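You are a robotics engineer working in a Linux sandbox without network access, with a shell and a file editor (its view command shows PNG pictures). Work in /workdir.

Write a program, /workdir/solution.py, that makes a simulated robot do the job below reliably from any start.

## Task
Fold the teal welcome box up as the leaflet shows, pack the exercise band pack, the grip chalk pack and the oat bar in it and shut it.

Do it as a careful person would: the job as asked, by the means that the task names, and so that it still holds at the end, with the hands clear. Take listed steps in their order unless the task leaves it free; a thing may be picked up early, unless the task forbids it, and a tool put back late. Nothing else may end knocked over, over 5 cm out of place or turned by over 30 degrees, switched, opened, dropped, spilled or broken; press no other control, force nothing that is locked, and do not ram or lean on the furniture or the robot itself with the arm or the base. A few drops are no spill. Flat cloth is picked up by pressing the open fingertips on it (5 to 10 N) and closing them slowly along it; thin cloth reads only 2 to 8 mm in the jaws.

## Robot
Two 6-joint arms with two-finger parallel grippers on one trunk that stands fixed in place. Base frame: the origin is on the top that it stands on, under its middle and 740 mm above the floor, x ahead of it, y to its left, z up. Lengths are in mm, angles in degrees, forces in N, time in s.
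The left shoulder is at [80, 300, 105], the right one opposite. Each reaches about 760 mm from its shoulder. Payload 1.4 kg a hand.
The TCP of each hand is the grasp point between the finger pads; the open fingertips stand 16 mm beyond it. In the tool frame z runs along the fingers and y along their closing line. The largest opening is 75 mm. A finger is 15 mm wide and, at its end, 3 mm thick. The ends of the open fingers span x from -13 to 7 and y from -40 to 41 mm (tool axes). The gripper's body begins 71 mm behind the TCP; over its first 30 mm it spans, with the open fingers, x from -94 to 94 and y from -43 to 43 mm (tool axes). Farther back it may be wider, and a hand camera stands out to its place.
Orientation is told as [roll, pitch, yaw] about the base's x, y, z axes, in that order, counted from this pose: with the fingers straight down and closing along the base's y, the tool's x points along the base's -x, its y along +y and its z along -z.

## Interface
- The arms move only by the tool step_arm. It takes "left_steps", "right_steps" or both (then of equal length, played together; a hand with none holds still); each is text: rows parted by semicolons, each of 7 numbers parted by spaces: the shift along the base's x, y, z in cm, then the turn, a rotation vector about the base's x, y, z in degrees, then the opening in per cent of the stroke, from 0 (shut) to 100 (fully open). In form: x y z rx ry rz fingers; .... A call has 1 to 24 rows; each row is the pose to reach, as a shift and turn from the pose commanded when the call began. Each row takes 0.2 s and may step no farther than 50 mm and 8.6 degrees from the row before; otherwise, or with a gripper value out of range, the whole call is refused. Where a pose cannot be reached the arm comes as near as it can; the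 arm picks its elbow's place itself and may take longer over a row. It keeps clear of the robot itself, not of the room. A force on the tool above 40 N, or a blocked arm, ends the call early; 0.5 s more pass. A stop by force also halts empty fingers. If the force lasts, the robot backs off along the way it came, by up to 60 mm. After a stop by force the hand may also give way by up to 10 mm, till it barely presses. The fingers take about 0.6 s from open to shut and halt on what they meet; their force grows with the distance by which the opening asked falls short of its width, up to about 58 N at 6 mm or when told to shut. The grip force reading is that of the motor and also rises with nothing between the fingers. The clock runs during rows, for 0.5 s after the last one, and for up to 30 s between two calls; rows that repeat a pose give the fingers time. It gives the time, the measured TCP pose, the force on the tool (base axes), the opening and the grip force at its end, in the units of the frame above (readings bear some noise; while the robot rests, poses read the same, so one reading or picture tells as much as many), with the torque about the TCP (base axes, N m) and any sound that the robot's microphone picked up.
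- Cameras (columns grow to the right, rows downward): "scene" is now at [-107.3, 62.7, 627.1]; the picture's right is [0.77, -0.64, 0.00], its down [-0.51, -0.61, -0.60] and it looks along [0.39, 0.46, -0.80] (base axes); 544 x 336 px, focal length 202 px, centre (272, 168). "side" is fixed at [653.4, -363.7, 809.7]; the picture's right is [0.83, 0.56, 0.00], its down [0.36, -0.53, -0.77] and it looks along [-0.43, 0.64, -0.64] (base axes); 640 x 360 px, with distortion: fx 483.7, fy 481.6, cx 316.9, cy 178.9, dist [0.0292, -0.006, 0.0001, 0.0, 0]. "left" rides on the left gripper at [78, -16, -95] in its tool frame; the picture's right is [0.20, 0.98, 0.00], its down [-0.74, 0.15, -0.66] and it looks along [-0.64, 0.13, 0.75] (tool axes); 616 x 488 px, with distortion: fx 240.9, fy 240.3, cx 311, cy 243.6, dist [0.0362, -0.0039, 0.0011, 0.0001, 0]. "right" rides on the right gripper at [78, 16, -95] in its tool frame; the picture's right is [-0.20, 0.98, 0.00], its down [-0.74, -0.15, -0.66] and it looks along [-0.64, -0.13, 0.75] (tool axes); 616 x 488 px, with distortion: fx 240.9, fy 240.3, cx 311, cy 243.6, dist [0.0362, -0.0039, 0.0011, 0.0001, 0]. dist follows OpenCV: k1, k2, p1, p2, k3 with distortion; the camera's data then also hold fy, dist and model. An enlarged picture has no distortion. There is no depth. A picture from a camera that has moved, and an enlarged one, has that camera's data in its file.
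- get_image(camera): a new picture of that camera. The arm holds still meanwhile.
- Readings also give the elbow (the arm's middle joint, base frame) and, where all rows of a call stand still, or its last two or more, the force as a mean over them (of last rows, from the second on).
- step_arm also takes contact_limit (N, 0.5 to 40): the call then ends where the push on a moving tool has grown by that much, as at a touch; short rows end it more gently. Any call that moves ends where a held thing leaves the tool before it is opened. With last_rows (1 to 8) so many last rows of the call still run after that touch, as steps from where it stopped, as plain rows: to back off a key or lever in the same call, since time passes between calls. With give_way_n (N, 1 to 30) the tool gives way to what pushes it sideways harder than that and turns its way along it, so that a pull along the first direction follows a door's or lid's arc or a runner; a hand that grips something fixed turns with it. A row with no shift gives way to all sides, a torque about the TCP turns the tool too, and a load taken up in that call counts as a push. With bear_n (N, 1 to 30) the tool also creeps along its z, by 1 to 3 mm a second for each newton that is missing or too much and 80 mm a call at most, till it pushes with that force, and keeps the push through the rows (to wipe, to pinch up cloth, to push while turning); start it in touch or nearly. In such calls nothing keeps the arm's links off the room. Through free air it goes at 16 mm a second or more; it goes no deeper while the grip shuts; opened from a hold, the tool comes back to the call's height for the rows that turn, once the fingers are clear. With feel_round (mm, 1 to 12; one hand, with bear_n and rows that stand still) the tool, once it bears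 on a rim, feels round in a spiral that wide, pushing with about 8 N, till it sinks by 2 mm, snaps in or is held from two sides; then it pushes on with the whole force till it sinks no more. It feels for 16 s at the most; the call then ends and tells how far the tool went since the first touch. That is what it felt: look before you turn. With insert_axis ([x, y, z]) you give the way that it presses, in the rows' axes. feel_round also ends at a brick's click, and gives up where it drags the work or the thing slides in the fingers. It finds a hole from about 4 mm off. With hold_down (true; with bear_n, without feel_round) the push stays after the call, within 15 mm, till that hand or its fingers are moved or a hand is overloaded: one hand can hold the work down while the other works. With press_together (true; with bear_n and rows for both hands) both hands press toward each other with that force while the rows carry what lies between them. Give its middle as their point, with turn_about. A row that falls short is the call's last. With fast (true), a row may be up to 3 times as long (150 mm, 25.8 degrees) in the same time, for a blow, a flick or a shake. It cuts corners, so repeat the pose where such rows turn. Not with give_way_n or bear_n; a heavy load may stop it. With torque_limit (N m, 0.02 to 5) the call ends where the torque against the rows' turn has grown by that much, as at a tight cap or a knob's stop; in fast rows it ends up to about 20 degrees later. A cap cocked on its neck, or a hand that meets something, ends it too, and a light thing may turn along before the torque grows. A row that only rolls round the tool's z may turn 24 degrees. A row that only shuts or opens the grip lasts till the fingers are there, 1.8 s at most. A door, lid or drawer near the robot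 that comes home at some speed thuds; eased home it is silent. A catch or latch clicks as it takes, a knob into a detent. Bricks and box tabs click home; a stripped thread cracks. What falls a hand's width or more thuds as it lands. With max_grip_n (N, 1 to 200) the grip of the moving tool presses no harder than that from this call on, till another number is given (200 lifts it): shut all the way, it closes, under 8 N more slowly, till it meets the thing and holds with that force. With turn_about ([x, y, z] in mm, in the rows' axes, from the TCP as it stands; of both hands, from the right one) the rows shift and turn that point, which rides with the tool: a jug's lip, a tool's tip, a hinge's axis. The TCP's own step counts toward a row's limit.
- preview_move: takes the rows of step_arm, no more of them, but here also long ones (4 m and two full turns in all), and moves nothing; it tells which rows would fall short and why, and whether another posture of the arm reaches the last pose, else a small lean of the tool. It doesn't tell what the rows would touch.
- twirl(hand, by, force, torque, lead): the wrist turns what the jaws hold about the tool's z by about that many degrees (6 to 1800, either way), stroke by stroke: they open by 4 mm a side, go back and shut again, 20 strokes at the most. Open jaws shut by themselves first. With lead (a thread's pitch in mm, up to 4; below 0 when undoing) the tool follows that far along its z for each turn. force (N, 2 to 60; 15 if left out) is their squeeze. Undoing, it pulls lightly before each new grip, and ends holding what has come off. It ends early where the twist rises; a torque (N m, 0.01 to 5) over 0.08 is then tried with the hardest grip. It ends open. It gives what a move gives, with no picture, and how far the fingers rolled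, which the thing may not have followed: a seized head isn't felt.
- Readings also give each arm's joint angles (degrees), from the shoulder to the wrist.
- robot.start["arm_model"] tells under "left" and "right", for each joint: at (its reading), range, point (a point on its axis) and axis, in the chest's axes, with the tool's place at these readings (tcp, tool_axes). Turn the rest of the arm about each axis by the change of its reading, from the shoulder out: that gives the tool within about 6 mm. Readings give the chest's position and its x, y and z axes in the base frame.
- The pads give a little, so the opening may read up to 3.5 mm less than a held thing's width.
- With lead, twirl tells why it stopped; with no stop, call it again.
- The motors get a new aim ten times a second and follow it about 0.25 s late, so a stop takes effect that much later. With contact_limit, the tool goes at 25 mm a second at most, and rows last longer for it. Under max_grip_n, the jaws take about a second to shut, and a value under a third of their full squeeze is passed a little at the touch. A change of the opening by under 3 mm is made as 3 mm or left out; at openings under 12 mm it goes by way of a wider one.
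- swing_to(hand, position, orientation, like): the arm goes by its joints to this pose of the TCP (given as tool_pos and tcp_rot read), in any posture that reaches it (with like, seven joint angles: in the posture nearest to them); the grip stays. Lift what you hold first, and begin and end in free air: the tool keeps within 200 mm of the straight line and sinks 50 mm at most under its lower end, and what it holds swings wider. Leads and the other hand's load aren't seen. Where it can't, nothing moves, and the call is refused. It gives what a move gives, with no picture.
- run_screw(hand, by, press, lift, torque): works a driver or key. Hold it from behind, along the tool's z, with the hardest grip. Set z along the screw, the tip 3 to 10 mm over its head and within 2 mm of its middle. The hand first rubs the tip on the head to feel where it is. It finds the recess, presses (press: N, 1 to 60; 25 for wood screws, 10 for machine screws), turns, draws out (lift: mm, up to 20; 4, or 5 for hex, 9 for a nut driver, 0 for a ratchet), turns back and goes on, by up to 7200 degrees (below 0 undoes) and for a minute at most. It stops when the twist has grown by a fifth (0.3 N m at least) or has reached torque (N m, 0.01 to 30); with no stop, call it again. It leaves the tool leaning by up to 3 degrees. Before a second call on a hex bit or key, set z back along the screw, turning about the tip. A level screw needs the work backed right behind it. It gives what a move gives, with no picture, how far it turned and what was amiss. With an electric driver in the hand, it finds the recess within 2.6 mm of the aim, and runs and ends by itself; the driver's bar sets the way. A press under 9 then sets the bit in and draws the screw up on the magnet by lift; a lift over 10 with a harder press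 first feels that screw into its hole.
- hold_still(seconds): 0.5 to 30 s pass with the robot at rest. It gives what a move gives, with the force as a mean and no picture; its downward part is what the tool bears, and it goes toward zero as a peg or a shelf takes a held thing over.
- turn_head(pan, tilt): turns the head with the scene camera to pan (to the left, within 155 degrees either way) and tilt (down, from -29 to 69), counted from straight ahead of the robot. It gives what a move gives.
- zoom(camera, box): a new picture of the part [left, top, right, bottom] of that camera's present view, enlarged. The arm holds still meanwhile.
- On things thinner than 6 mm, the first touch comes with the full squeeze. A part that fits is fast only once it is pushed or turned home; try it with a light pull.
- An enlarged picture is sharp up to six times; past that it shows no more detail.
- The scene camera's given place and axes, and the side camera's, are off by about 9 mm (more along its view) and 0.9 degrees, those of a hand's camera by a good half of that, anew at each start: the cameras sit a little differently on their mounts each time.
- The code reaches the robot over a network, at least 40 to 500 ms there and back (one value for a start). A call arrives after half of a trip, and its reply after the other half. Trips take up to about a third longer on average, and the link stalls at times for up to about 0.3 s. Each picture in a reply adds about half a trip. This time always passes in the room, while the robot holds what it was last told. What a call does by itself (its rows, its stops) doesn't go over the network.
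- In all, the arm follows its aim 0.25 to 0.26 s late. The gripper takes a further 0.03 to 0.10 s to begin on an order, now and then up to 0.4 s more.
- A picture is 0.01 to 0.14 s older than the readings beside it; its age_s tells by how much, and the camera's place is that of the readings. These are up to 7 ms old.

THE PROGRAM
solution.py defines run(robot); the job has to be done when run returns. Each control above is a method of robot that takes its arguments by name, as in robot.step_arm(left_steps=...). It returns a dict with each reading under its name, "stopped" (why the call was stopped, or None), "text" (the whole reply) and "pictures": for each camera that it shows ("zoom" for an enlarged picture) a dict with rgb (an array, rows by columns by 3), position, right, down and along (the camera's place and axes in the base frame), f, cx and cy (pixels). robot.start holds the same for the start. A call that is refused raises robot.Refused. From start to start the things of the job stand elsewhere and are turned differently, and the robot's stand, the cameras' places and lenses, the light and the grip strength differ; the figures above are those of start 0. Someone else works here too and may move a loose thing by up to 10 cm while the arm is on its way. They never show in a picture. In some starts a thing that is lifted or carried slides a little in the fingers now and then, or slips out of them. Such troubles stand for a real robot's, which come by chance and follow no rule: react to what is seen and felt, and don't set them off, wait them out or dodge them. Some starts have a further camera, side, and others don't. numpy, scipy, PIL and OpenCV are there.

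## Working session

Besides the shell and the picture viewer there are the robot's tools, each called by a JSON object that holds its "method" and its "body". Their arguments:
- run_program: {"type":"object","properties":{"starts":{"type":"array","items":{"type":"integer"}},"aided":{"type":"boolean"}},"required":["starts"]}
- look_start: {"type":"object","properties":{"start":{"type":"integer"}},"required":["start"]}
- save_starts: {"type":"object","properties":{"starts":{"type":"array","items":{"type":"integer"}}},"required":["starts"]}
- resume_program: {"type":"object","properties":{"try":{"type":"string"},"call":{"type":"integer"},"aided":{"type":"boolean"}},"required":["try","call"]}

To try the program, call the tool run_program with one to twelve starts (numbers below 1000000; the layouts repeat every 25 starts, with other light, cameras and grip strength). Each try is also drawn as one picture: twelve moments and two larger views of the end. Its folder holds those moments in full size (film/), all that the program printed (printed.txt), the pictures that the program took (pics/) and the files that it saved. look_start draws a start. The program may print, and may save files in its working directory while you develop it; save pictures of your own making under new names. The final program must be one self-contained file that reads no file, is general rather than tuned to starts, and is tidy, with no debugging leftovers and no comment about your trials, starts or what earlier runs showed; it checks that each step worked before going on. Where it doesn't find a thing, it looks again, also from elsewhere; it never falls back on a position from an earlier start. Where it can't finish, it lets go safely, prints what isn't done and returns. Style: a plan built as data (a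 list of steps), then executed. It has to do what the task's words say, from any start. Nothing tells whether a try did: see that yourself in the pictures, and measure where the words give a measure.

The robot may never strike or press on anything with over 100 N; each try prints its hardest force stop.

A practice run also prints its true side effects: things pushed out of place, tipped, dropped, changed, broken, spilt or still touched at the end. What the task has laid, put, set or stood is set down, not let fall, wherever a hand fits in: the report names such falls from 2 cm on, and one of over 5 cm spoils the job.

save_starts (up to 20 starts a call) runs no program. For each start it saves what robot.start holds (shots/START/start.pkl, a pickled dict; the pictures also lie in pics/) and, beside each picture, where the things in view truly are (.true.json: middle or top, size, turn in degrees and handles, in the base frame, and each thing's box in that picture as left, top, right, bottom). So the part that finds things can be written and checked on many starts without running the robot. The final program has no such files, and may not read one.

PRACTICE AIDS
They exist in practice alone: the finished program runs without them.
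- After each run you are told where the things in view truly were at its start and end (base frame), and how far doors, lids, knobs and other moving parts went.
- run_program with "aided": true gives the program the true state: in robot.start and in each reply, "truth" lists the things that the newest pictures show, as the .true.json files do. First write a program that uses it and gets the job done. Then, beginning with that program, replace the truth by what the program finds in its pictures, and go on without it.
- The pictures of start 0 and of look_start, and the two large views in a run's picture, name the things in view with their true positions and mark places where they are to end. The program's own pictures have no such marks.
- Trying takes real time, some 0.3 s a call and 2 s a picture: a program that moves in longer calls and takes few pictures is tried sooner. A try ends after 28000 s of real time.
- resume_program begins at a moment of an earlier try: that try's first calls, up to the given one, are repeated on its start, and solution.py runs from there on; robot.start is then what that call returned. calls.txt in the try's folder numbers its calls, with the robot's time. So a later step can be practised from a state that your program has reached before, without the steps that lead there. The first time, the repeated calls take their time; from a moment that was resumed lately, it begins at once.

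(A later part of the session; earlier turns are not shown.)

```bash
cd /workdir && cat src/d_cal.py src/e_act.py
```

```text
# --------------------------------------------------------------- calibration

EDGE = 335
APEX = vec(4.5, 39, 16.8)
HEAD_SPREAD = vec(7, 7, 11, 0.6, 0.6, 0.6)
# How far back, up and outward a hand may go at the ends of a swing.
LIFTS = [(0, 30, 0), (0, 60, 0), (0, 0, 60), (50, 30, 0), (0, 100, 0), (0, 60, 60), (70, 30, 70), (0, 100, 100), (0, 150, 0), (0, 150, 100)]
SPANS = (45, 35, 25, 16, 10, 6, 4, 3, 3)


class Eyes(Body):
    """The cameras, and the errors of cameras and arms as measured on the flat blank."""

    def __init__(self, robot):
        super().__init__(robot)
        self.head_err = np.zeros(6)
        self.head = {k: v for k, v in robot.start["pictures"]["scene"].items() if k != "rgb"}
        self.head_size = vec(*robot.start["pictures"]["scene"]["rgb"].shape[1::-1])
        self.places = []      # (x, y, yaw) of the blank, each time it lay somewhere new
        self.views = []
        self.tips = []
        self.box = None
        self.folds = {}       # the angle of each crease
        self.shown = {}       # for each panel, the rim points that agreed in the newest picture and that should have

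    def head_camera(self, given, err=None):
        e, A = self.head_err if err is None else err, cam_axes(given)
        return given["position"] + A @ e[:3], A @ rot(e[3:])

    def face(self, point):
        """Turn the head toward a point and return its whole picture."""
        d = point - vec(-120, 0, 620)
        self.note(self.robot.turn_head(pan=float(heading(d)), tilt=float(min(68, heading([np.hypot(*d[:2]), -d[2]])))))
        given = self.robot.get_image(camera="scene")["pictures"]["scene"]
        self.head = {k: v for k, v in given.items() if k != "rgb"}
        return placed(given, *self.head_camera(given))

    def close_up(self, point, half):
        """An enlarged head picture that reaches about half to each side of a point."""
        cam = placed(self.head, *self.head_camera(self.head))
        size = self.head_size * min(0.5, half * cam["f"] / ((point - cam["position"]) @ cam["along"]) / self.head_size[0])
        middle = np.clip(project(cam, point), size, self.head_size - size)
        given = self.robot.zoom(camera="scene", box=[int(v) for v in (*(middle - size), *(middle + size))])["pictures"]["zoom"]
        return dict(placed(given, *self.head_camera(given)), given={k: v for k, v in given.items() if k != "rgb"})

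    def hand_view(self, hand, box=None):
        arm = self.arms[hand]
        if box is None:
            given = self.robot.get_image(camera=hand)["pictures"][hand]
        else:
            given = self.robot.zoom(camera=hand, box=box)["pictures"]["zoom"]
        return placed(given, *arm.camera(way=arm.way))

    def see_tips(self, hand):
        """Measure where the open fingertips stand in the hand's own camera."""
        arm, lens = self.arms[hand], self.arms[hand].lens
        cam = placed(self.hand_view(hand, [int(lens["cx"] + d) if i % 2 == 0 else int(lens["cy"] + d)
                                           for i, d in enumerate((-125, -110, 125, 88))]), *arm.mount)
        found = [find_tip(cam, np.zeros(3), np.eye(3), side) for side in (1, -1)]
        if found[0] is None or found[1] is None or abs(np.linalg.norm(found[0] - found[1]) / cam["f"] - 0.575) > 0.08:
            return False
        del cam["rgb"]
        self.tips.append((hand, cam, np.array(found)))
        return True

    def add_view(self, source, cam, spread=(10, 10, 10, 3, 3, 3)):
        """Measure a camera's place against the flat blank and keep it for adjust."""
        start = in_box(cam, self.box)
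        x, info, agree = fit_outline(cam, lambda x: shifted(start, x), spread, SPANS)
        if agree < 70:
            return False
        found = shifted(start, x)
        floor = np.diag(vec(0.5, 0.5, 0.5, 0.12, 0.12, 0.12) ** 2) * (0.05 if source == "scene" else 1)
        weight = np.linalg.cholesky(np.linalg.inv(np.linalg.inv(info + 1e-3 * np.eye(6)) + floor)).T
        state = cam["given"] if source == "scene" else (self.arms[source].q, self.arms[source].way)
        self.views.append((source, state, len(self.places) - 1, found["position"], cam_axes(found), weight))
        return True

    def adjust(self):
        """Find the errors of head and arms, and the blank's places, that best explain all views."""
        n = len(ARM_SPREAD)
        spread = np.r_[HEAD_SPREAD, ARM_SPREAD, ARM_SPREAD]
        known = {}

        def split(x):
            e = x[:len(spread)] * spread
            return {"scene": e[:6], "left": e[6:6 + n], "right": e[6 + n:]}, x[len(spread):].reshape(-1, 3)

        def miss(x):
            errs, places = split(x)
            out = [x[:len(spread)]]
            for i, (source, state, k, p, A, weight) in enumerate(self.views):
                key = (i, errs[source].tobytes(), places[k].tobytes())
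                if key not in known:
                    at, axes = (self.head_camera(state, errs[source]) if source == "scene"
                                else self.arms[source].camera(state[0], errs[source], state[1]))
                    R = rot_z(-places[k][2])
                    turn = np.degrees(cv2.Rodrigues(R @ axes @ A.T)[0].ravel())
                    known[key] = weight @ np.r_[R @ (at - [*places[k][:2], 0]) - p, turn]
                out.append(known[key])
            for hand, cam, found in self.tips:
                e, (p, A) = errs[hand], self.arms[hand].mount
                seen = project(placed(cam, p + e[:3], rot(e[3:6]) @ A), [APEX, APEX * [1, -1, 1]])
                out.append(((seen - found) * 135 / cam["f"] / 0.3).ravel())
            return np.concatenate(out)

        x = np.r_[np.r_[self.head_err, self.arms["left"].err, self.arms["right"].err] / spread, np.ravel(self.places)]
        x = least_squares(miss, x, max_nfev=4).x
        fit = least_squares(miss, x, loss="soft_l1", f_scale=3, max_nfev=8)
        errs, places = split(fit.x)
        self.head_err, self.places, self.box = errs["scene"], list(places), places[-1].copy()
        for h in HANDS:
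            self.arms[h].err = errs[h]
        return fit

    def to_base(self, *P):
        """A point given in box axes."""
        return rot_z(self.box[2]) @ vec(*P).ravel() + [self.box[0], self.box[1], 0]

    def find_blank(self, near):
        """Find the flat blank with the head camera and take it as lying in a new place."""
        for point in (near, vec(200, 150, 0), vec(200, -50, 0), vec(150, 350, 0)):
            box = search_blank(self.face(point))
            if box is None:
                continue
            self.box = box
            self.places.append(box)
            if self.add_view("scene", self.close_up(self.to_base(50, 0, 0), 330)):
                self.adjust()
                return
            self.places.pop()
        raise Trouble("the flat box is not to be seen")

    def observe(self, spread=None, place=(8, 8, 3), at=(30, 0, 25), half=270):
        """Measure the box's place, and the creases named in spread, with the head camera."""
        balls = np.vstack([part for arm in self.arms.values() for part in arm.spheres(arm.q)])
        cam = self.close_up(self.to_base(*at), half)
        self.box, self.folds, errors, self.shown = fit_box(cam, self.box, self.folds, {"box": place, **(spread or {})}, balls, SPANS[2:])
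        seen(self, spread, errors)
        return errors

    def survey(self, hand, count):
        """Look at the flat blank from a number of well spread postures of one arm."""
        arm, rng = self.arms[hand], np.random.default_rng(SIGN[hand] + 2)
        outline = FLAT_POINTS @ rot_z(self.box[2]).T + [*self.box[:2], 0]
        good = []
        for _ in range(400):
            p = self.to_base(*rng.uniform([-90, -110, 55], [90, 110, 150]))
            lean = [rng.uniform(-35, 35), rng.uniform(-55, 20), 0]
            R = rot_z(heading(p - arm.points[0])) @ rot(lean) @ rot_z(rng.uniform(-95, 95)) @ DOWN
            cam = placed(arm.lens, p + R @ arm.mount[0], R @ arm.mount[1])
            u, v = project(cam, outline).T
            if ((u > 0) & (u < 2 * cam["cx"]) & (v > 0) & (v < cam["cy"] + 15)).sum() < 110 or cam["position"][2] < 110:
                continue
            q, miss = arm.reach(p + R[:, 2] * TIP, R)
            if miss < 0.5 and np.minimum(q - arm.lo, arm.hi - q).min() > 3 and self.clearance(hand, q) > 45:
                good.append(q)
            if len(good) >= 60:
                break
        chosen = [good[0]]
        while len(chosen) < count:
            chosen.append(max(good, key=lambda q: min(np.linalg.norm((q - c) * [1.5, 1.5, 1, 1.5, 1.5, 0.7]) for c in chosen)))
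        while chosen:
            q = chosen.pop(int(np.argmin([np.abs(c - arm.aim).max() for c in chosen])))
            self.swing(hand, q)
            self.add_view(hand, self.hand_view(hand))
            if len(chosen) == count - 2:
                self.adjust()
        self.adjust()

    def limb_room(self, hand, q, box):
        """Room between a wrist and forearm at joints q and a box that stands at (x, y, yaw)."""
        own, limbs = self.arms[hand].spheres(q)
        return card_room((np.vstack([own[-2:], limbs[-4:]])[:, :3] - [*box[:2], 0]) @ rot_z(box[2]), self.folds) - 36

    def box_room(self, hand, q, grip):
        """Room between an arm at joints q and the box or the table."""
        p, R = self.arms[hand].tip(q)
        points = hand_points(hand, 0.75 * grip) @ R.T + p
        least = np.where(points[:, 0] < EDGE + 5, points[:, 2], 99).min()
        if self.box is None:
            return least
        return min(least, card_room((points - [*self.box[:2], 0]) @ rot_z(self.box[2]), self.folds), self.limb_room(hand, q, self.box))

    def swing(self, hand, q, grip=None):
        """Go to joints q by the joints, arching the way as far as it takes to stay clear of the box and the robot."""
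        arm, ways = self.arms[hand], []
        grip = arm.grip if grip is None else grip
        ends = [(arm.tip(joints)[0], self.box_room(hand, joints, g) - 2) for joints, g in ((arm.aim, arm.grip), (q, grip))]
        tight = min(15, *(self.clearance(hand, joints) - 1 for joints in (q, arm.aim)))

        def spare(joints, g):
            wanted = min(25, *(max(free, min(12, free + np.linalg.norm(arm.tip(joints)[0] - p) / 4)) for p, free in ends))
            return min(self.box_room(hand, joints, g) - wanted, self.clearance(hand, joints) - tight)

        def routes():
            drawn = [np.r_[joints[0], 5, 100, 72, 90, joints[5]] for joints in (arm.aim, q)]
            tucked = (q + arm.aim) / 2
            tucked[1:5] = 25, 72, 80, 90
            lifts = [vec(-back, out * SIGN[hand], up) for back, up, out in LIFTS]
            raised = [[arm.solve(p + lift, R, joints, 40.0)[0] for joints in (arm.aim, q) for p, R in [arm.tip(joints)]] for lift in lifts]
            yield [arm.aim, q]
            for via, (first, last) in product(([], [tucked], drawn), raised):
                yield [arm.aim, first, *via, last, q]
            rng = np.random.default_rng(0)
            for _ in range(250):
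                via = np.clip((q + arm.aim) / 2 + rng.normal(0, [25, 20, 25, 25, 20, 30]), arm.lo, arm.hi)
                if spare(via, max(grip, arm.grip)) > 0:
                    yield [arm.aim, raised[rng.integers(len(lifts))][0], via, raised[rng.integers(len(lifts))][1], q]

        for stations in routes():
            way = [row[0] for a, b in zip(stations, stations[1:]) for row in arm.arc(b, None, a)]
            rows = [(joints, arm.grip if k < len(way) // 2 else grip, np.zeros(3)) for k, joints in enumerate(way)]
            least = np.inf
            for k, (a, b) in enumerate(zip([arm.aim] + way, way)):
                wide = max(row[1] for row in rows[max(0, k - 3):k + 1])
                least = min(least, spare((a + b) / 2, wide), spare(b, wide))
                if ways and least < max(w[0] for w in ways):
                    break
            ways.append((least, rows))
            if least >= 0:
                break
        least, rows = max(ways, key=lambda way: way[0])
        if least < 0: print('  tight swing', hand, least, [e[1] for e in ends], tight)
        if least < -10:
            raise Trouble(f"the {hand} arm finds no free way")
        return self.play(free=True, **{hand: rows})


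# ------------------------------------------------------------------- motions

BRINK = vec(300, 36, -90)      # the blank with one side over the table's edge
PLACE = vec(272, 0, 0)


def press_spots():
    """Points of the flat blank that lie well inside its outline."""
    whole = cv2.morphologyEx(np.max(list(MASKS.values()), 0), cv2.MORPH_CLOSE, np.ones((15, 15)))
    inside = cv2.distanceTransform(whole, cv2.DIST_L2, 5) / 2
    return [vec(x, y) for x in range(-80, 250, 20) for y in range(-180, 181, 20) if inside[2 * y + 600, 2 * x + 600] > 22]


PRESS_SPOTS = press_spots()


def mirrored(A, side):
    """Tool axes as given, or for side -1 their mirror image."""
    return vec(1, side, 1)[:, None] * A * vec(1, side, 1)


class Hands(Eyes):
    """The basic motions."""

    side = 1

    def go(self, hand, p, R, grip=None):
        q, miss = self.arms[hand].reach(p, R)
        if miss > 8:
            raise Trouble(f"the {hand} arm does not reach {np.round(p)}")
        self.swing(hand, q, grip)

    def keyed(self, P, A, gap=None, push=(0, 0, 0)):
        """A pose for line, from a key in box axes. While side is -1, keys stand for their mirror image."""
        mirror, B = vec(1, self.side, 1), rot_z(self.box[2])
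        return self.to_base(P * mirror), B @ mirrored(A, self.side), None if gap is None else gap / 0.75, B @ (push * mirror)

    def felt(self, hand):
        """Where the fingertips are, in the axes of keyed."""
        return rot_z(-self.box[2]) @ (self.arms[hand].tip()[0] - [*self.box[:2], 0]) * [1, self.side, 1]

    def move(self, hand, *keys, step=20, **options):
        """Go along straight lines through keys: fingertips, axes and, if given, gap and push."""
        return self.play(**{hand: self.arms[hand].line([self.keyed(*key) for key in keys], step)}, **options)

    def go_to(self, hand, *key):
        self.go(hand, *self.keyed(*key)[:3])

    def park(self, *hands):
        for h in hands:
            self.go(h, vec(230, 335 * SIGN[h], 70), mirrored(pointing(-90, 0, 0), SIGN[h]))
            if np.abs(self.arms[h].q - self.arms[h].aim).max() > 1.2:
                print('ANCHOR',h,self.arms[h].q - self.arms[h].aim)
                self.anchor(h)

    def use(self, hand):
        """Take keys as meant for the left hand, and mirror them for the right."""
        self.side = SIGN[hand]

    def shove(self, goal):
        """Press the flat blank with both hands and slide it to goal (x, y, yaw), if two good spots to press are found."""
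        def spot(point, t, z=0):
            x, y, yaw = self.box + (goal - self.box) * t
            return rot_z(yaw) @ vec(*point, 0) + [x, y, z]

        def fits(hand, point):
            ways = [spot(point, t) for t in np.linspace(0, 1, 5)]
            return all(125 < x < 302 and np.hypot(x - 60, y - 300 * SIGN[hand]) > 200 and -130 < y * SIGN[hand] < 400 for x, y, _ in ways)

        pairs = [(a, b) for a, b in product(*([p for p in PRESS_SPOTS if fits(h, p)] for h in HANDS))
                 if min((spot(a, t) - spot(b, t))[1] for t in (0, 1)) > 130 and np.linalg.norm(a - b) > 170]
        if not pairs:
            return False
        points = dict(zip(HANDS, max(pairs, key=lambda pair: np.linalg.norm(pair[0] - pair[1]))))
        n = int(max(np.linalg.norm(spot(p, 1) - spot(p, 0)) for p in points.values()) / 14) + 1
        axes = {h: mirrored(pointing(-90, 14, 0), SIGN[h]) for h in HANDS}
        for h in HANDS:
            self.go(h, spot(points[h], 0, 35), axes[h], 0)
        self.play(**{h: self.arms[h].line([(spot(p, 0, 10), axes[h]), (spot(p, 0, 1), axes[h], 0, -6 * EZ)], 8) for h, p in points.items()})
        for k in range(0, n, 4):
            rows = {}
            for h, p in points.items():
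                z, ts = self.arms[h].tip()[0][2], np.arange(k + 1, min(k + 4, n) + 1) / n
                rows[h] = self.arms[h].line([(spot(p, t, z), axes[h], 0, 4 * unit(spot(p, t) - spot(p, t - 0.01)) - 7 * EZ) for t in ts])
            if self.play(**rows):
                break
        self.play(**{h: self.arms[h].line([(p, axes[h]), (p + EZ * 50, axes[h])]) for h in HANDS for p in [self.arms[h].tip()[0]]})
        return True

    def lay_out(self, goal, within):
        """Slide the flat blank to goal (x, y, yaw)."""
        near = vec(170, 200, 0) if self.box is None else self.to_base(0, 0, 0) * [0.7, 1, 0]
        for _ in range(12):
            self.find_blank(near)
            way = goal - self.box
            way[2] = wrap(way[2])
            print(self.box, self.robot.angles()[:40])
            if (np.abs(way) < within).all():
                return
            if not any(self.shove(self.box + way * part) for part in (1.1, 1, 0.8, 0.6, 0.4, 0.2)):
                break
            self.park(*HANDS)
            near = vec(200, self.box[1] / 2, 0)
        raise Trouble("the flat box does not slide into place")
```

```bash
cd /workdir && cat src/f_fold.py
```

```text
# ------------------------------------------------------------------- folding

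def other(hand):
    return "right" if hand == "left" else "left"


def ramp(a, start, end):
    return float(np.clip((a - start) / (end - start), 0, 1))


def between(table, a):
    """The row of a table, less its first column, where that column is a."""
    table = np.array(table, float)
    return [np.interp(a, table[:, 0], column) for column in table.T[1:]]


def touching(name, folds, point, A):
    """Where shut fingertips with axes A touch the outer face of a panel, those axes, and the face's inward normal."""
    R, t = panel_pose(name, folds)
    n = R @ EZ
    return R @ vec(*point, 0) + t - n * (6.5 * abs(n @ A[:, 0]) + 3 * abs(n @ A[:, 1])), A, n


def leaning(ahead, inward, camera):
    """Axes of fingers that point so many degrees toward +x and -y, with the camera at a heading."""
    azimuth = heading([ahead, -inward])
    return pointing(azimuth, np.hypot(ahead, inward), camera + 90 - azimuth)


def beside(P, A, gap):
    """The middle of the jaws when the tip of the finger on the -y side is at P."""
    return P + A[:, 1] * np.sign(A[1, 1]) * gap / 2


FRONT_GRIP = leaning(0, 28, 90)


class Folder(Hands):
    def pin(self, hand, x, y, A, force, height=45):
        """Hold the card down with the shut fingers."""
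        arm = self.arms[hand]
        self.go_to(hand, vec(x, y, height), A, 0)
        self.move(hand, (vec(x, y, 13), A))
        self.trim(hand, within=2)
        self.move(hand, (vec(x, y, 4), A), (vec(x, y, 3), A, 0, -6 * EZ), step=5)
        for _ in range(5):
            lack = force - self.reply[hand + "_ft_force"][2]
            if lack < 2:
                break
            self.play(**{hand: [(arm.aim, arm.grip, arm.push - min(lack, 6) * EZ)]})

    def unpin(self, hand, height=60):
        arm = self.arms[hand]
        p, R = arm.tip()
        self.play(**{hand: arm.line([(p, R), (p + EZ * 12, R), (p + EZ * height - R[:, 2] * [20, 20, 0], R)])})

    def sweep(self, hand, way, angles, force, most=12, chunk=3):
        """Lead the fingertips along way(angle), which gives their place, their axes, the direction
        in which the card resists, and perhaps their gap.

        The push in that direction grows with the fingertips' lag. Returns the lag at the end."""
        parts = [angles[k:k + chunk] for k in range(0, len(angles), chunk)]
        for k, part in enumerate(parts + [angles[-1:]] * 3):
            ways = [(*way(a), 0)[:4] for a in part]
            stopped = self.move(hand, *[(P, A, gap, force * along) for P, A, along, gap in ways])
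            P, A, along, _ = ways[-1]
            lag = (P - self.felt(hand)) @ along
            look(self,'sweep %d f%.1f lag%.1f'%(part[-1],force,lag),[hand])
            if k >= len(parts) - 1 and not stopped and (lag < 2 or force >= most):
                break
            if not stopped:
                along = self.keyed(P, A, 0, along)[3]
                force = float(np.clip(force + 0.8 * lag / (along @ self.arms[hand].give() @ along), 0, most))
        return lag

    def follow(self, hand, way, angles):
        """Go along way(angle) without pushing."""
        self.move(hand, *[way(a)[:2] for a in angles])

    def carry(self, goal):
        """Take the box by its front wall and bring it toward goal (x, y, yaw), as far as a wrist can turn."""
        start, turn, options = self.box.copy(), wrap(goal[2] - self.box[2]), []

        def held(box, y, roll, z=37):
            return rot_z(box[2]) @ vec(-54, y, z) + [*box[:2], 0], pointing(box[2], 0, roll)

        for hand, y, roll, by in [(h, y, r, t) for h in HANDS for y in (-32, 32) for r in (0, 180) for t in (turn, turn - 360 * np.sign(turn))]:
            arm, way = self.arms[hand], []
            q, miss = arm.reach(*held(start, y, roll, 77))
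            for t in np.linspace(0, 1, 19) if miss < 7 else ():
                box = start + vec(*(goal[:2] - start[:2]), by) * t
                q, miss = arm.solve(*held(box, y, roll), q)
                if miss > 1 or abs(q[5]) > 110 or min(self.clearance(hand, q), self.limb_room(hand, q, box)) < 15:
                    break
                way.append(box)
            if way:
                options.append((abs(wrap(goal[2] - way[-1][2])) + np.linalg.norm(goal[:2] - way[-1][:2]) + abs(by) / 100, hand, y, roll, way))
        if not options:
            raise Trouble("no hand reaches the front wall")
        _, hand, y, roll, way = min(options, key=lambda option: option[0])
        arm, (p, R) = self.arms[hand], held(start, y, roll, 22)
        aside = rot_z(start[2]) @ EX * min(0, 22 - 57.5 * cosd(self.folds["front"]))
        self.go(hand, p + aside + 55 * EZ, R, 100)
        self.play(**{hand: arm.line([(p + aside, R), (p, R, 45), (p + 5 * EZ, R, 25), (p + 11 * EZ, R, 0), (p + 12 * EZ, R, 0)])})
        self.play(**{hand: arm.line([held(box, y, roll, 34) for box in way], 14, 5)})
        self.box = way[-1].copy()
        p, R = held(self.box, y, roll, 34)
        self.play(**{hand: arm.line([(p, R, 20), (p, R, 60), (p, R, 100), (p, R, 100), (p - rot_z(self.box[2]) @ EX * 10 + 50 * EZ, R)])})
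        self.park(hand)

    def dwell(self, seconds):
        """A crease that is held bent for a while springs back less."""
        self.note(self.robot.hold_still(seconds=seconds))

    def lift_front(self):
        """Lift the overhanging end of the front wall, so that it stays partly up."""
        A = pointing(0, 60, 0)

        def way(a):
            R, t = panel_pose("front", {"front": a})
            return R @ vec(-102, 66, 4 * ramp(a, 10, 50) - 7) + t, A, R @ EZ

        self.go_to("left", vec(-138, 66, 25), A, 0)
        self.move("left", (vec(-132, 66, -20), A), (vec(-102, 66, -18), A))
        self.sweep("left", way, np.arange(3, 118, 6), 3, 7)
        self.move("left", *[way(a)[:2] for a in range(105, 34, -10)], (vec(-115, 60, 32), A))
        self.folds["front"] = 60

    def lift_lid(self):
        """Lift the overhanging tuck, so that the back wall rises with the lid and stays partly up."""
        A = pointing(180, 60, 180)

        def way(a):
            R, t = panel_pose("tuck", {"back": a, "lid": min(a, 10)})
            return R @ vec(252, 62, 6 * ramp(a, 20, 60) - 9) + t, pointing(180, *between([(0, 60), (70, 58), (120, 40)], a), 180), R @ EZ

        self.go_to("right", vec(292, 62, 25), A, 0)
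        self.move("right", (vec(288, 62, -26), A), (vec(252, 62, -24), A))
        self.sweep("right", way, np.arange(0, 115, 6), 1, 3)
        self.dwell(3)
        self.move("right", *[way(a)[:2] for a in range(105, 34, -10)], (vec(230, 40, 80), A))
        self.folds["back"] = 60

    def wall_way(self, wall, a):
        A = pointing(0, 62, 0) if wall == "front" else pointing(180, *between([(70, 62), (135, 42)], a), 180)
        return touching(wall, {wall: a}, (-98, 18) if wall == "front" else (100, 0), A)

    def bend_wall(self, wall, hand):
        """Bend a wall that is partly up over as far as it goes."""
        P, A, _ = self.wall_way(wall, 50)
        self.go_to(hand, P * [1.4, 1, 1], A, 0)
        self.sweep(hand, lambda a: self.wall_way(wall, a), np.arange(51, 136, 6), 3, 7)
        self.folds[wall] = 135

    def let_up(self, **walls):
        """Let the walls that the hands hold bent rise again."""
        rows = {}
        for hand, wall in walls.items():
            P, A, _ = self.wall_way(wall, 55)
            keys = [(self.felt(hand), self.wall_way(wall, 135)[1])] + [self.wall_way(wall, a)[:2] for a in range(125, 54, -10)]
            rows[hand] = self.arms[hand].line([self.keyed(*key) for key in keys + [(P * [1.4, 1, 1.2], A)]])
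            self.folds[wall] = 80
        self.play(**rows)

    def ear_way(self, wall, e):
        leans = {"front": [(45, -45, 30, 0), (80, -56, 35, -4), (125, -58, 34, -4), (150, -70, 27, -10)],
                 "back": [(-15, -124, 38, 34), (0, -106, 41, 16), (25, -90, 42, 0), (50, -63, 45, -27), (80, -45, 43, -45), (100, -43, 43, -45), (130, -27, 45, -48)]}
        name = f"left {wall} ear"
        return touching(name, {wall: self.folds[wall], name: e}, (70 if wall == "back" else -70, 125), pointing(*between(leans[wall], e)))

    def fold_ear(self, wall, hand, until=160, seconds=10):
        """Push an ear round and hold it overbent."""
        def way(e):
            return self.ear_way(wall, e)

        self.use(hand)
        name = f"{hand} {wall} ear"
        start = self.folds.get(name, 0) - 22
        P, A, _ = way(start)
        self.go_to(hand, P - A[:, 2] * 45, A, 0)
        self.move(hand, (P, A))
        self.sweep(hand, way, np.linspace(start + 10, until, int((until - start) / 9)), 1.5, 5, 4)
        self.dwell(seconds)
        self.follow(hand, way, range(until - 10, 59, -10))
        P, A, _ = way(60)
        self.move(hand, (P - A[:, 2] * 50, A))
        self.folds[name] = 88

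    def hold_front(self, hand):
        """Pinch the front wall, which stands it upright."""
        self.use(hand)
        A, P = FRONT_GRIP, on_panel("front", self.folds, -88, 51, 1.5)
        self.go_to(hand, P + [-6, 0, 0] - A[:, 2] * 50, A, 44)
        self.move(hand, (P + [-6, 0, -3], A), (P + [-3, 0, -3], A, 30), (P + [0, 0, -3], A, 15), *[(vec(-54.5, 51, 33), A, 0)] * 3)
        self.folds["front"] = 90

    def set_front(self, hand, height, force=0):
        """Lift the box by the pinched front wall, or press it on the table."""
        self.use(hand)
        key = vec(-54, 51, 33 + height), FRONT_GRIP, 0
        self.move(hand, key, *[(*key, -f * EZ) for f in (force / 4, force / 2)], step=8)
        if force:
            self.move(hand, (*key, -force * EZ))

    def release(self, hand, gap=50, height=50):
        """Stop pressing, open the jaws and draw the hand back."""
        arm = self.arms[hand]
        p, R = arm.tip()
        self.play(**{hand: arm.line([(p, R), (p, R, 25), *[(p, R, gap / 0.75)] * 2])})
        self.play(**{hand: arm.line([(p, R, gap / 0.75), (p - R[:, 2] * height, R)])})

    def lid_corner(self, angle, away=0):
        """Jaws astride the lid, just above its crease, while the back wall stands at an angle."""
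        A = rot(-EY * (angle - 90)) @ pointing(-90, 62, 90)
        return on_panel("lid", {"back": angle}, 127, 66, 1.5) - A[:, 2] * away, A

    def hold_back(self, hand):
        """Pinch the lid's lower corner, stand the back wall upright and press the box on the table."""
        self.use(hand)
        first = self.folds["back"]
        self.go_to(hand, *self.lid_corner(first, 70), 50)
        self.move(hand, self.lid_corner(first))
        self.trim(hand)
        look(self,'astride',[hand])
        self.move(hand, *[(*self.lid_corner(first), gap) for gap in (30, 15, 0, 0)])
        look(self,'pinch',[hand])
        self.move(hand, *[self.lid_corner(a) for a in np.linspace(first, 90, 6)], *[(*self.lid_corner(90), 0, -f * EZ) for f in (3, 6)])
        look(self,'upright',[hand])
        self.folds["back"] = 90

    def rise_way(self, w):
        """The back of the inner finger lifts the free edge of the side's flap."""
        R, t = panel_pose("left wall", {"left wall": w})
        ahead, inward, gap, under, back = between([(0, -10, 50, 0, 12, 10), (30, -5, 45, 0, 12, 9), (60, 10, 30, 20, 10, 5), (88, 20, 20, 60, 9, 2.5)], w)
        A = leaning(ahead, inward, 180)
        return beside(R @ vec(-18 * ramp(w, 90, 40), 208 - under, -back) + t, A, gap), A, R @ EZ, gap

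    def roll_way(self, a, wall=89):
        """The inner finger rolls the inner wall over, while the outer finger comes to hold the outer wall."""
        top = min(90, 0.62 * a)
        R, t = panel_pose("left inner", {"left wall": wall, "left top": top, "left inner": a - top})
        P = R @ vec(0, 198 + 6 * ramp(a, 60, 140), 0) + t + [-7 * ramp(a, 0, 80), 2.5 * max(0, cosd(a)), 0]
        ahead, inward, outer = between([(0, 20, 20, 150), (45, 28, 20, 116), (90, 33, 16, 104), (120, 33, 10, 93), (148, 33, 0, 90), (158, 33, 1, 89), (172, 33, 8, 89), (180, 33, 5, 89)], a)
        A, gap = leaning(ahead, inward, 180), min(70, (outer + 89 - wall - P[1]) / cosd(inward))
        return beside(P, A, gap), A, R @ EZ, gap

    def raise_side(self, hand):
        """The other hand lifts the box, so that a finger gets under the side's flap and can raise it."""
        self.set_front(other(hand), 28)
        self.use(hand)
        P, A = self.rise_way(8)[:2]
        self.go_to(hand, P + [0, 35, 25], A, 0)
        self.move(hand, (P + [0, 30, 0], A))
        self.trim(hand)
        look(self,'before',[hand])
        self.move(hand, (P, A))
        look(self,'under',[hand])
        self.set_front(other(hand), 0, 11)
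        self.use(hand)
        look(self,'down',[hand])
        self.sweep(hand, self.rise_way, np.linspace(12, 92, 16), 1.2, 2.5, 4)

    def roll_half(self, hand):
        self.use(hand)
        self.sweep(hand, self.roll_way, np.linspace(8, 92, 10), 2, 3, 5)

    def ease_side(self, hand):
        """Let the outer wall lean out a little, so that the back wall can pass its edge."""
        self.use(hand)
        self.move(hand, *[(P, A, gap, 2.5 * n) for wall in (84, 79, 74) for P, A, n, gap in [self.roll_way(92, wall)]])

    def roll_home(self, hand, wall=89):
        self.use(hand)
        for part in np.linspace(94, 180, 18).reshape(-1, 3):
            keys = [(P, A, gap, 2.5 * ramp(a, 170, 130) * n) for a in part for P, A, n, gap in [self.roll_way(a, wall + (89 - wall) * ramp(a, 88, 108))]]
            if self.move(hand, *keys):
                self.move(hand, keys[-1])
            look(self,'roll %d'%part[-1],[hand])
        for inward in (0, 10, 0, 12, 0):
            self.move(hand, *[(vec(-7, 85, 10), leaning(33, inward, 180), 0)] * 2)
            look(self,'squeeze %d'%inward,[hand])
            if self.gap(hand) < 11 and not inward:
                break
        else:
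            raise Trouble("the side wall does not go home")
        self.folds.update({hand + " wall": 90, hand + " top": 85, hand + " inner": 95})
        self.release(hand, 40, 65)

    def press_side(self, hand):
        """Press on the top of a side wall, which drives its tabs home and squares the box."""
        self.use(hand)
        A = leaning(22, 0, 90)
        self.go_to(hand, vec(-12, 83, 90), A, 0)
        self.move(hand, (vec(0, 83, 70), A))
        self.trim(hand)
        for force in (4, 9, 15):
            self.move(hand, (vec(0, 83, 61), A, 0, -force * EZ), step=5)
        look(self,'press',[hand])
        self.unpin(hand, 35)
```

```bash
cd /workdir && cat src/g_pack.py src/h_lid.py src/i_job.py src/dev.py exp/full.py mk.sh
```

```text
# ------------------------------------------------------------------- packing

# Each pack's size, and the hue of its wrapper with the spread allowed.
PACKS = {"exercise band pack": (vec(95, 42, 17), 122, 32),
         "grip chalk pack": (vec(55, 40, 17), 220, 17),
         "oat bar": (vec(100, 32, 16), 21, 11)}
CORNERS = np.array([(x, y, z) for x in (-0.5, 0.5) for y in (-0.5, 0.5) for z in (0, 1)])
AROUND = np.array([(cosd(a), sind(a)) for a in range(0, 360, 10)])


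def find_pack(cam, name, foot):
    """Fit a pack that stands at height foot to the patch of its colour. Returns (x, y, yaw) and the misfit in mm, or None."""
    size, hue, spread = PACKS[name]
    eye, level = cam["position"], foot + size[2]
    low = np.maximum(eye[:2] - 450, [-250, -400])
    X, Y = np.meshgrid(np.arange(low[0], EDGE + 20), np.arange(low[1], eye[1] + 450), indexing="ij")
    view = np.nan_to_num(sample(cam["rgb"].astype(np.float32) / 255, project(cam, np.dstack([X, Y, X * 0 + level]))))
    h, s, v = cv2.split(cv2.cvtColor(cv2.GaussianBlur(view, (0, 0), 0.8), cv2.COLOR_RGB2HSV))
    patches = []
    for least in (0.25, 0.35, 0.45, 0.55):
        mask = cv2.morphologyEx(((np.abs(wrap(h - hue)) < spread) & (s > least) & (v > 0.1)).astype(np.uint8), cv2.MORPH_OPEN, np.ones((2, 2)))
        labels = cv2.connectedComponents(cv2.dilate(mask, np.ones((21, 21))))[1] * mask
        areas = np.bincount(labels.ravel())
        patches += [np.argwhere(labels == k).astype(np.float32) for k in np.nonzero((areas > 300) & (areas < 12000))[0]]
    best = None
    for patch in patches:
        seen = ((cv2.convexHull(patch)[:, 0] + low - 0.5) @ AROUND.T).max(0)
        along = np.linalg.eigh(np.cov(patch.T))[1][:, 1]

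        def miss(x):
            rays = (CORNERS * size) @ rot_z(x[2]).T + [x[0], x[1], foot] - eye
            return ((eye + rays * (level - eye[2]) / rays[:, 2:])[:, :2] @ AROUND.T).max(0) - seen - x[3]

        for yaw in heading(along) + vec(0, 60, 120):
            fit = least_squares(lambda x: np.r_[miss(x), 3 * x[3]], [*(patch.mean(0) + low), yaw, 0], loss="soft_l1", max_nfev=15)
            misfit = np.sqrt(np.mean(fit.fun ** 2))
            if best is None or misfit < best[1]:
                best = fit.x[:3], misfit
    return best


BOARD = 8
PACK_GRIP = 6
LOOKOUTS = [(270, 75), (260, 105), (260, 45), (380, 90), (380, 60), (380, 115), (240, 10), (240, -20)]      # reach and heading


class Packer(Folder):
    """The left hand stacks the packs in the middle of the box."""

    def over(self, spot, height, beyond=0):
        """Fingertips over a pack at (x, y, yaw), with the jaws across it and the camera toward the shoulder."""
        inward = heading(self.arms["left"].points[0][:2] - spot[:2])
        A = leaning(0, 0, inward + wrap(2 * (spot[2] - inward)) / 2)
        return vec(*spot[:2], height) - beyond * A[:, 0], A

    def spot_pack(self, name):
        """Find a pack with the hand camera, and end with the open hand above it."""
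        for reach, angle in LOOKOUTS:
            self.go("left", *self.over(vec(*(self.arms["left"].points[0] + rot_z(angle) @ EX * reach)[:2], angle), 105), 100)
            found = find_pack(self.hand_view("left"), name, BOARD)
            for _ in range(4):
                if found is None or found[1] > 15:
                    break
                before = found[0]
                self.go("left", *self.over(before, 90, 18), 100)
                found = find_pack(self.hand_view("left"), name, BOARD)
                print('  pack',name,found)
                if found and found[1] < 3 and np.linalg.norm(found[0][:2] - before[:2]) < 20:
                    return found[0]
        raise Trouble(f"the {name} is not to be seen")

    def holds(self, name):
        return -7 < self.gap("left") - PACKS[name][0][1] < 4

    def pick(self, name):
        """Take a pack up. Returns how far from its middle it is held, or None if it is not in the jaws."""
        arm, size, spot = self.arms["left"], PACKS[name][0], self.spot_pack(name)
        beyond = next((b for b in (0, size[0] / 10) if self.clearance("left", arm.reach(*self.over(spot, 10, b))[0]) > 8), size[0] / 4.5)
        (p, A), wide = self.over(spot, 0, beyond), min(100, (size[1] + 26) / 0.75)
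        self.play(free=True, left=arm.line([(p + 40 * EZ, A, wide)]))
        self.trim("left", within=2)
        self.play(left=arm.line([(p + 16 * EZ, A), (p, A, wide, -EZ)], 8))
        p[2] = arm.tip()[0][2]
        print('  touch',p,arm.tip()[0])
        if p[2] < BOARD + 8:
            self.play(left=arm.line([(p + 3 * EZ, A, wide), (p + 3 * EZ, A, (size[1] + 12) / 0.75)]))
            self.play(left=[(arm.aim, 0, arm.push)], max_grip_n=PACK_GRIP)
            print('  shut',self.gap('left'),self.reply['left_finger_force'])
        self.play(left=arm.line([(p + 15 * EZ, A), (p + 36 * EZ, A)], 12))
        return beyond if self.holds(name) else None

    def stow(self, name, floor):
        """Carry the held pack low over the table, and set it down in the box at height floor. Returns whether it got there."""
        self.use("left")
        arm, A, wide = self.arms["left"], leaning(5, 0, 90), PACKS[name][0][1] + 5
        way = [arm.reach(*self.keyed(vec(-25, y, z), A)[:2])[0] for y, z in ((230, 42), (175, 70))]
        stopped = self.play(left=arm.arc(way[0]) + arm.arc(way[1], start=way[0]))
        if stopped or not self.holds(name) or self.move("left", (vec(-15, 150, 80), A), (vec(-12, 30, 80), A), (vec(0, -4, 72), A)):
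            return False
        self.trim("left")
        look(self,'over',['left'])
        self.move("left", (vec(3, -2, floor + 14), A), (vec(3, -2, floor + 5), A), step=8)
        look(self,'down',['left'])
        there, P = self.holds(name), self.felt("left")
        self.play(left=[(arm.aim, wide / 0.75, arm.push)], max_grip_n=200)
        look(self,'open',['left'])
        self.move("left", (P + EZ - A[:, 2] * 20, A), (P - A[:, 2] * (78 - P[2]), A), step=12)
        self.move("left", (vec(-22, 30, 84), A), (vec(-30, 170, 84), A), step=30)
        return there


# ------------------------------------------------------------------- the lid

def tuck_grip(lid, tuck, away=0):
    """Jaws astride the tuck, from its free edge and slanting in from the side."""
    R, t = panel_pose("tuck", {"back": 90, "lid": lid, "tuck": tuck})
    A = R @ rot(EY * 90) @ leaning(0, 32, 90)
    return R @ vec(240, 38, 1.5) + t - A[:, 2] * away, A


def wing_way(w):
    A = pointing(*between([(25, -99, 60, -81), (50, -97, 60, -83), (100, -81, 61, -99), (130, -72, 62, -108), (160, -66, 62, -114)], w))
    return touching("left wing", {"back": 90, "left wing": w}, (177, 115), A)


def shutting(lid):
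    """The folds at each angle of the lid, as it is shut with the tuck bent in far enough to pass the front wall."""
    return {"back": 90, "lid": lid, "tuck": between([(0, 45), (8, 54), (11, 72), (13, 96), (16, 110), (30, 117), (64, 118), (90, 92)], lid)[0]}


def tuck_way(lid):
    along, ahead, inward = between([(0, 42, 20, 28), (11, 41, 25, 26), (16, 37, 28, 25), (25, 35, 34, 22), (60, 35, 38, 18)], lid)
    return touching("tuck", shutting(lid), (216 + along, 0), leaning(ahead, inward, 90))


def lid_way(lid, along=22):
    return touching("lid", shutting(lid), (112 + along, 0), leaning(-26, 42, 135))


class Closer(Packer):
    def hold_tuck(self, hand):
        """Pinch the tuck of the upright lid and press the box on the table."""
        self.use(hand)
        lid, tuck = self.folds["lid"] + self.folds["back"] - 90, self.folds["tuck"]
        self.go_to(hand, *tuck_grip(lid, tuck, 50), 44)
        self.move(hand, tuck_grip(lid, tuck))
        self.trim(hand)
        self.move(hand, *[(*tuck_grip(lid, tuck), gap) for gap in (30, 15, 0, 0)])
        self.move(hand, *[(*tuck_grip(0, 0), 0, -f * EZ) for f in (2, 4)])
        look(self,'tuck held',[hand],at=(30,0,90))

    def fold_wing(self, hand, until=160, seconds=10):
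        """Push a wing round and hold it overbent."""
        self.use(hand)
        start = self.folds.get(hand + " wing", 0) - 24
        P, A, _ = wing_way(start)
        self.go_to(hand, P - A[:, 2] * 40, A, 0)
        self.move(hand, (P, A))
        self.sweep(hand, wing_way, np.linspace(start + 10, until, int((until - start) / 9)), 2, 5, 4)
        self.dwell(seconds)
        self.follow(hand, wing_way, range(until - 10, 59, -10))
        P, A, _ = wing_way(60)
        self.move(hand, (P - A[:, 2] * 50, A))
        self.folds[hand + " wing"] = 90

    def crease_tuck(self, hand, seconds=12):
        """Bend the pinched tuck over, so that it stays bent far enough to be pushed on."""
        self.use(hand)
        for part in np.linspace(7, 84, 12).reshape(-1, 4):
            self.move(hand, *[(*tuck_grip(4 * ramp(a, 0, 20), a), 0, -4 * EZ) for a in part])
            look(self,'crease %d'%part[-1],[hand],at=(30,0,90))
        self.dwell(seconds)
        self.move(hand, *[(*tuck_grip(2, a), 0, -4 * EZ) for a in (75, 65, 55, 46)])
        self.folds.update(lid=0, tuck=48)
        self.release(hand, 40, 50)

    def shut(self, hand):
        """One hand bends the tuck in and draws it down behind the front wall.
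        The other pushes back near the lid's crease, so that the box stays."""
        mate, arm = other(hand), self.arms[hand]
        self.use(mate)
        P, A, n = lid_way(12)
        self.go_to(mate, P - 22 * n - 15 * A[:, 2], A, 0)
        self.trim(mate)
        self.use(hand)
        P, A, n = touching("tuck", self.folds, (258, 0), tuck_way(0)[1])
        self.go_to(hand, P - 25 * n, A, 0)
        self.trim(hand)
        self.move(hand, (P, A))
        look(self,'touch',[hand],at=(30,0,90))
        self.sweep(hand, tuck_way, [4, 8, 9.5, 11, 12, 12.5, 13, 14.5, 16], 2.5, 5)
        force = vec(np.linalg.norm(arm.push), 0.5)
        for part in ([16, 17], [21, 26], [31, 36], [41, 46], [50, 54], [57, 60], [63, 66], [68, 70], [72, 72]):
            rows = {hand: [], mate: []}
            for a in part:
                self.use(mate)
                P, A, n = lid_way(a)
                rows[mate].append(self.keyed(P, A, 0, n * between([(16, 1.5), (36, 4.5), (50, 7), (70, 10)], a)[0]))
                self.use(hand)
                P, A, n = tuck_way(a)
                rows[hand].append(self.keyed(P, A, 0, force[0] * n + force[1] * np.cross(EY, n)))
            self.play(**{h: self.arms[h].line(rows[h]) for h in HANDS})
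            axes = np.array([n, np.cross(EY, n)]) @ rot_z(-self.box[2])
            lag = axes @ (rows[hand][-1][0] - arm.tip()[0])
            force = np.clip(force + 0.6 * np.linalg.solve(axes @ arm.give() @ axes.T, lag), [2, -1.5], [7, 3])
            look(self,'shut %d lag %s f %s'%(part[-1],lag,force),[hand,mate],at=(10,0,70),half=200)
        P = self.felt(hand)
        self.move(hand, (P, A), (P - 3 * n + 10 * EZ, A), (P - 15 * n - 50 * A[:, 2], A), step=8)
        self.use(mate)
        look(self,'in',[mate],at=(10,0,70),half=200)
        for a, f in ((78, 12), (85, 14), (90, 16)):
            P, A, n = lid_way(a)
            self.move(mate, (P, A, 0, f * n))
            look(self,'lid',[mate],at=(10,0,70),half=200)
        self.dwell(5)
        self.unpin(mate)
        self.folds.update(lid=90, tuck=90)


# ------------------------------------------------------------------ the plan

class Job(Closer):
    def attempt(self, action, *args):
        action(self, *args)

    def set_out(self):
        self.play(free=True, left=self.arms["left"].line([(vec(240, 420, 110), rot_z(30) @ DOWN)]),
                  right=self.arms["right"].line([(vec(250, -330, 85), rot_z(60) @ DOWN)]))
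        self.lay_out(BRINK - [30, 0, 0], (15, 30, 10))

    def calibrate(self):
        for h in HANDS:
            self.play(**{h: [(self.arms[h].aim, 100, np.zeros(3))] * 3})
            print('tips', self.see_tips(h))
        for h in HANDS:
            self.survey(h, 7)
            self.park(h)
        self.lay_out(BRINK, (7, 14, 5))
        print(self.box, self.head_err, *[a.err for a in self.arms.values()], len(self.views), self.adjust().cost, sep='\n')

    def stand_walls(self):
        self.use("left")
        self.pin("right", 5, 10, pointing(180, 45, 180), 20)
        self.lift_front()
        self.bend_wall("front", "left")
        P, A = self.felt("left"), self.wall_way("front", 135)[1]
        self.move("left", (P, A, 0, vec(4, 0, -6)))
        self.unpin("right")
        self.move("left", (P, A, 0, vec(4, 0, -11)))
        self.lift_lid()
        self.bend_wall("back", "right")
        self.dwell(25)
        self.let_up(left="front", right="back")
        self.park(*HANDS)
        self.observe({"front": 8, "back": 8, "lid": 8, "tuck": 5})

    def turn_box(self):
        for _ in range(4):
            if (np.abs(wrap(self.box - PLACE)) < [12, 20, 7]).all():
                return
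            self.carry(PLACE)
            self.face(self.to_base(30, 0, 0))
            self.observe({"front": 5, "back": 5, "lid": 3, "tuck": 3}, (15, 15, 6))
        raise Trouble("the box does not come into place")

    def fold_ears(self, hand):
        self.use(other(hand))
        self.pin(other(hand), 0, 30, pointing(-90, 28, -90), 18)
        for wall in ("back", "front"):
            self.fold_ear(wall, hand)
            self.observe({"front": 4, "back": 4, f"{hand} {wall} ear": 15})
        self.park(hand)
        self.unpin(other(hand))
        self.park(other(hand))
        self.observe({"front": 4, "back": 4, hand + " front ear": 8, hand + " back ear": 8})

    def close_side(self, hand):
        mate = other(hand)
        self.hold_front(mate)
        self.set_front(mate, 0, 6)
        self.observe({"front": 3, "back": 3})
        self.raise_side(hand)
        self.roll_half(hand)
        if mate + " wall" in self.folds:
            self.roll_home(hand)
        else:
            self.ease_side(hand)
            self.release(mate)
            self.folds.update({"front": 83, hand + " wall": 80, hand + " top": 66, hand + " inner": 22})
            self.observe({"front": 4, "back": 4, "lid": 3})
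            self.hold_back(mate)
            self.roll_home(hand, 74)
        self.release(mate, 46, 70)
        self.park(mate)
        self.heard = ""
        self.press_side(hand)
        self.park(hand)
        self.observe({"front": 3, "back": 3, "lid": 3})

    def put_in(self, name):
        floor = 3 + sum(PACKS[n][0][2] for n in list(PACKS)[:list(PACKS).index(name)])
        if self.pick(name) is None:
            raise Trouble("not picked")
        print(items(self))
        self.observe()
        if not self.stow(name, floor):
            raise Trouble("not stowed")

    def fold_wings(self):
        self.park("left")
        self.face(self.to_base(30, 0, 80))
        self.observe({"lid": 3, "tuck": 3}, at=(30, 0, 90))
        print(items(self))
        self.hold_tuck("right")
        self.fold_wing("left")
        self.park("left")
        self.release("right", 44, 50)
        self.park("right")
        self.observe({"lid": 4, "tuck": 4, "left wing": 12}, at=(30, 0, 90))
        self.hold_tuck("left")
        self.fold_wing("right")
        self.park("right")
        self.crease_tuck("left")
        self.park("left")
        self.observe({"lid": 5, "tuck": 10, "left wing": 8, "right wing": 12}, at=(30, 0, 90))

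    def shut_lid(self):
        self.shut("left")
        self.folds.update(lid=50, tuck=60)
        self.park(*HANDS)
        self.folds.update(lid=90, tuck=90)
        self.observe({"lid": 10}, at=(0, 0, 50), half=180)


PLAN = [("lay the blank out", Job.set_out),
        ("measure the arms", Job.calibrate),
        ("stand the front and back walls up", Job.stand_walls),
        ("turn the box", Job.turn_box),
        *[(f"fold the {h} ears in", Job.fold_ears, h) for h in HANDS],
        *[(f"roll the {h} wall over", Job.close_side, h) for h in HANDS],
        *[(f"pack the {name}", Job.put_in, name) for name in PACKS],
        ("fold the wings and the tuck in", Job.fold_wings),
        ("shut the lid", Job.shut_lid)]

import pickle, os
np.set_printoptions(suppress=True, precision=1, linewidth=200)
class Spy:
    late=False; verbose=False
    def __init__(s,robot): s._r=robot; s.start=robot.start; s.Refused=robot.Refused; s.n=0; s.T={}; s.fresh=set(); s._up(robot.start)
    def _up(s,r):
        if r.get('truth'): s.fresh=set()
        for t in r.get('truth',[]):
            k=t['name'].replace('teal welcome box','').strip() or 'box'; s.T[k]=t; s.fresh.add(k)
        if r.get('stopped'): print('STOP call',s.n,r['stopped'][:90])
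        for l in r.get('text','').split('\n'):
            if any(w in l.lower() for w in ('click','thud','sound','heard','crack')): print('  SOUND',s.n,l[-160:]); continue
            if ':' not in l or not any(l.startswith(x) for x in ('clock','left_','right_','chest','head','left joints','right joints')):
                if l and l!='taken' and 'stops so far' not in l and 'stopped in row' not in l and 'times;' not in l and 'enlarged' not in l: print('  TEXT',s.n,l[:200])
        return r
    def __getattr__(s,name):
        def f(**kw):
            s.n+=1; return s._up(getattr(s._r,name)(**kw))
        return f
    def angles(s,skip=()):
        b=s.T.get('box')
        if not b: return ''
        return 'box %d,%d,%d y%d t%s '%(*b['centre'],wrap(b['yaw']+90),b.get('tilt'))+' '.join('%s=%.0f'%(''.join(w[0] for w in n.split())+('' if n in s.fresh else '?'),t['now']) for n,t in sorted(s.T.items()) if 'now' in t and abs(t['now'])>1.5 and not (s.late and not any(w in n for w in ('lid','tuck'))))
def show(b,tag,hands=HANDS):
    for h in hands:
        a=b.arms[h]; p,R=a.pose(); p1,R1=a.pose(a.aim); t=p+R[:,2]*TIP
        print(tag,h[0],'#%d'%b.robot.n,'tip',t,'off',t-p1-R1[:,2]*TIP,'dq',a.q-a.aim,'F',np.array(b.reply[h+'_ft_force']),'gap',b.gap(h))
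def save(b,name):
    r=b.robot; b.robot=None; rep=b.reply; b.reply={k:v for k,v in rep.items() if k!='pictures'}
    pickle.dump((b.__dict__|{'arms':{h:a.__dict__ for h,a in b.arms.items()}},r.n,r.T),open(name+'.pkl','wb')); b.robot=r; print('CHECKPOINT',name,'call',r.n)
def restore(cls,robot,path):
    d,n,T=pickle.load(open(path,'rb')); b=cls.__new__(cls); b.folds={}; b.__dict__.update(d); arms={}
    for h,x in d['arms'].items(): arms[h]=Arm.__new__(Arm); arms[h].push=np.zeros(3); arms[h].__dict__.update(x)
    b.arms=arms; b.robot=Spy(robot); b.robot.n=n; b.robot.T=T|b.robot.T; return b


def preview(b,h,poses):
    a=b.arms[h]; p0,R0=a.chain(a.told)[:2]
    t='; '.join(' '.join('%.3f'%v for v in (*(p-p0)/10,*rotvec(R@R0.T),a.grip)) for p,R in poses)
    b.robot.n+=1; return b.robot._r.preview_move(**{h+'_steps':t})['text']

def tipbox(b,h):
    p,R=b.arms[h].pose(); return rot_z(-b.box[2])@(p+R[:,2]*TIP-[*b.box[:2],0])
def look(b,tag,hands=(),at=(0,0,20),half=260):
    if Spy.verbose: b.close_up(b.to_base(*at),half)
    print('   ',tag,'#%d'%b.robot.n,*['%s%s F%s g%.1f'%(h[0],b.felt(h),rot_z(-b.box[2])@np.array(b.reply[h+'_ft_force'])*[1,b.side,1],b.gap(h)) for h in hands],b.robot.angles() if Spy.verbose else '')

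def seen(b,spread,errors):
    print('  seen #%d' % b.robot.n, b.box, '%d/%d'%tuple(np.sum(list(b.shown.values()),0)), ' '.join('%s=%.0f(%.1f,%d/%d)' % (''.join(w[0] for w in n.split()), b.folds[n], errors[n], *b.shown[n]) for n in spread or {}), '|', b.robot.angles())
def items(b): return ' '.join('%s%s %s y%d t%d'%(n[:5],'' if n in b.robot.fresh else '?',np.array(t['centre']),t['yaw'],t['tilt']) for n,t in b.robot.T.items() if n in PACKS)
def devrun(robot,first=0,last=99,path=None):
    import traceback,time
    b=restore(Job,robot,'/workdir/runs/'+path) if path else Job(Spy(robot))
    log=[]
    for k,(what,action,*args) in list(enumerate(PLAN))[first:last+1]:
        print('STEP',k,what,'t=%d'%b.reply['clock'],'cpu=%d'%time.process_time())
        try: b.attempt(action,*args)
        except Exception as e:
            print(traceback.format_exc()[-900:]); log.append('FAILED %d %s: %s'%(k,what,e)); save(b,'fail'); b.close_up(b.to_base(0,0,30),250); break
        finally: log.append('%d#%d %s'%(k,b.robot.n,b.robot.angles()[:21]))
        save(b,'s%d'%k)
    print(' '*3000); print(' | '.join(log[-4:])); print(b.robot.angles(),items(b))
def run(robot):
    devrun(robot)
#!/bin/bash
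cd /workdir; cat src/[a-z]_*.py src/dev.py "$@" > solution.py && python3 -m py_compile solution.py
```

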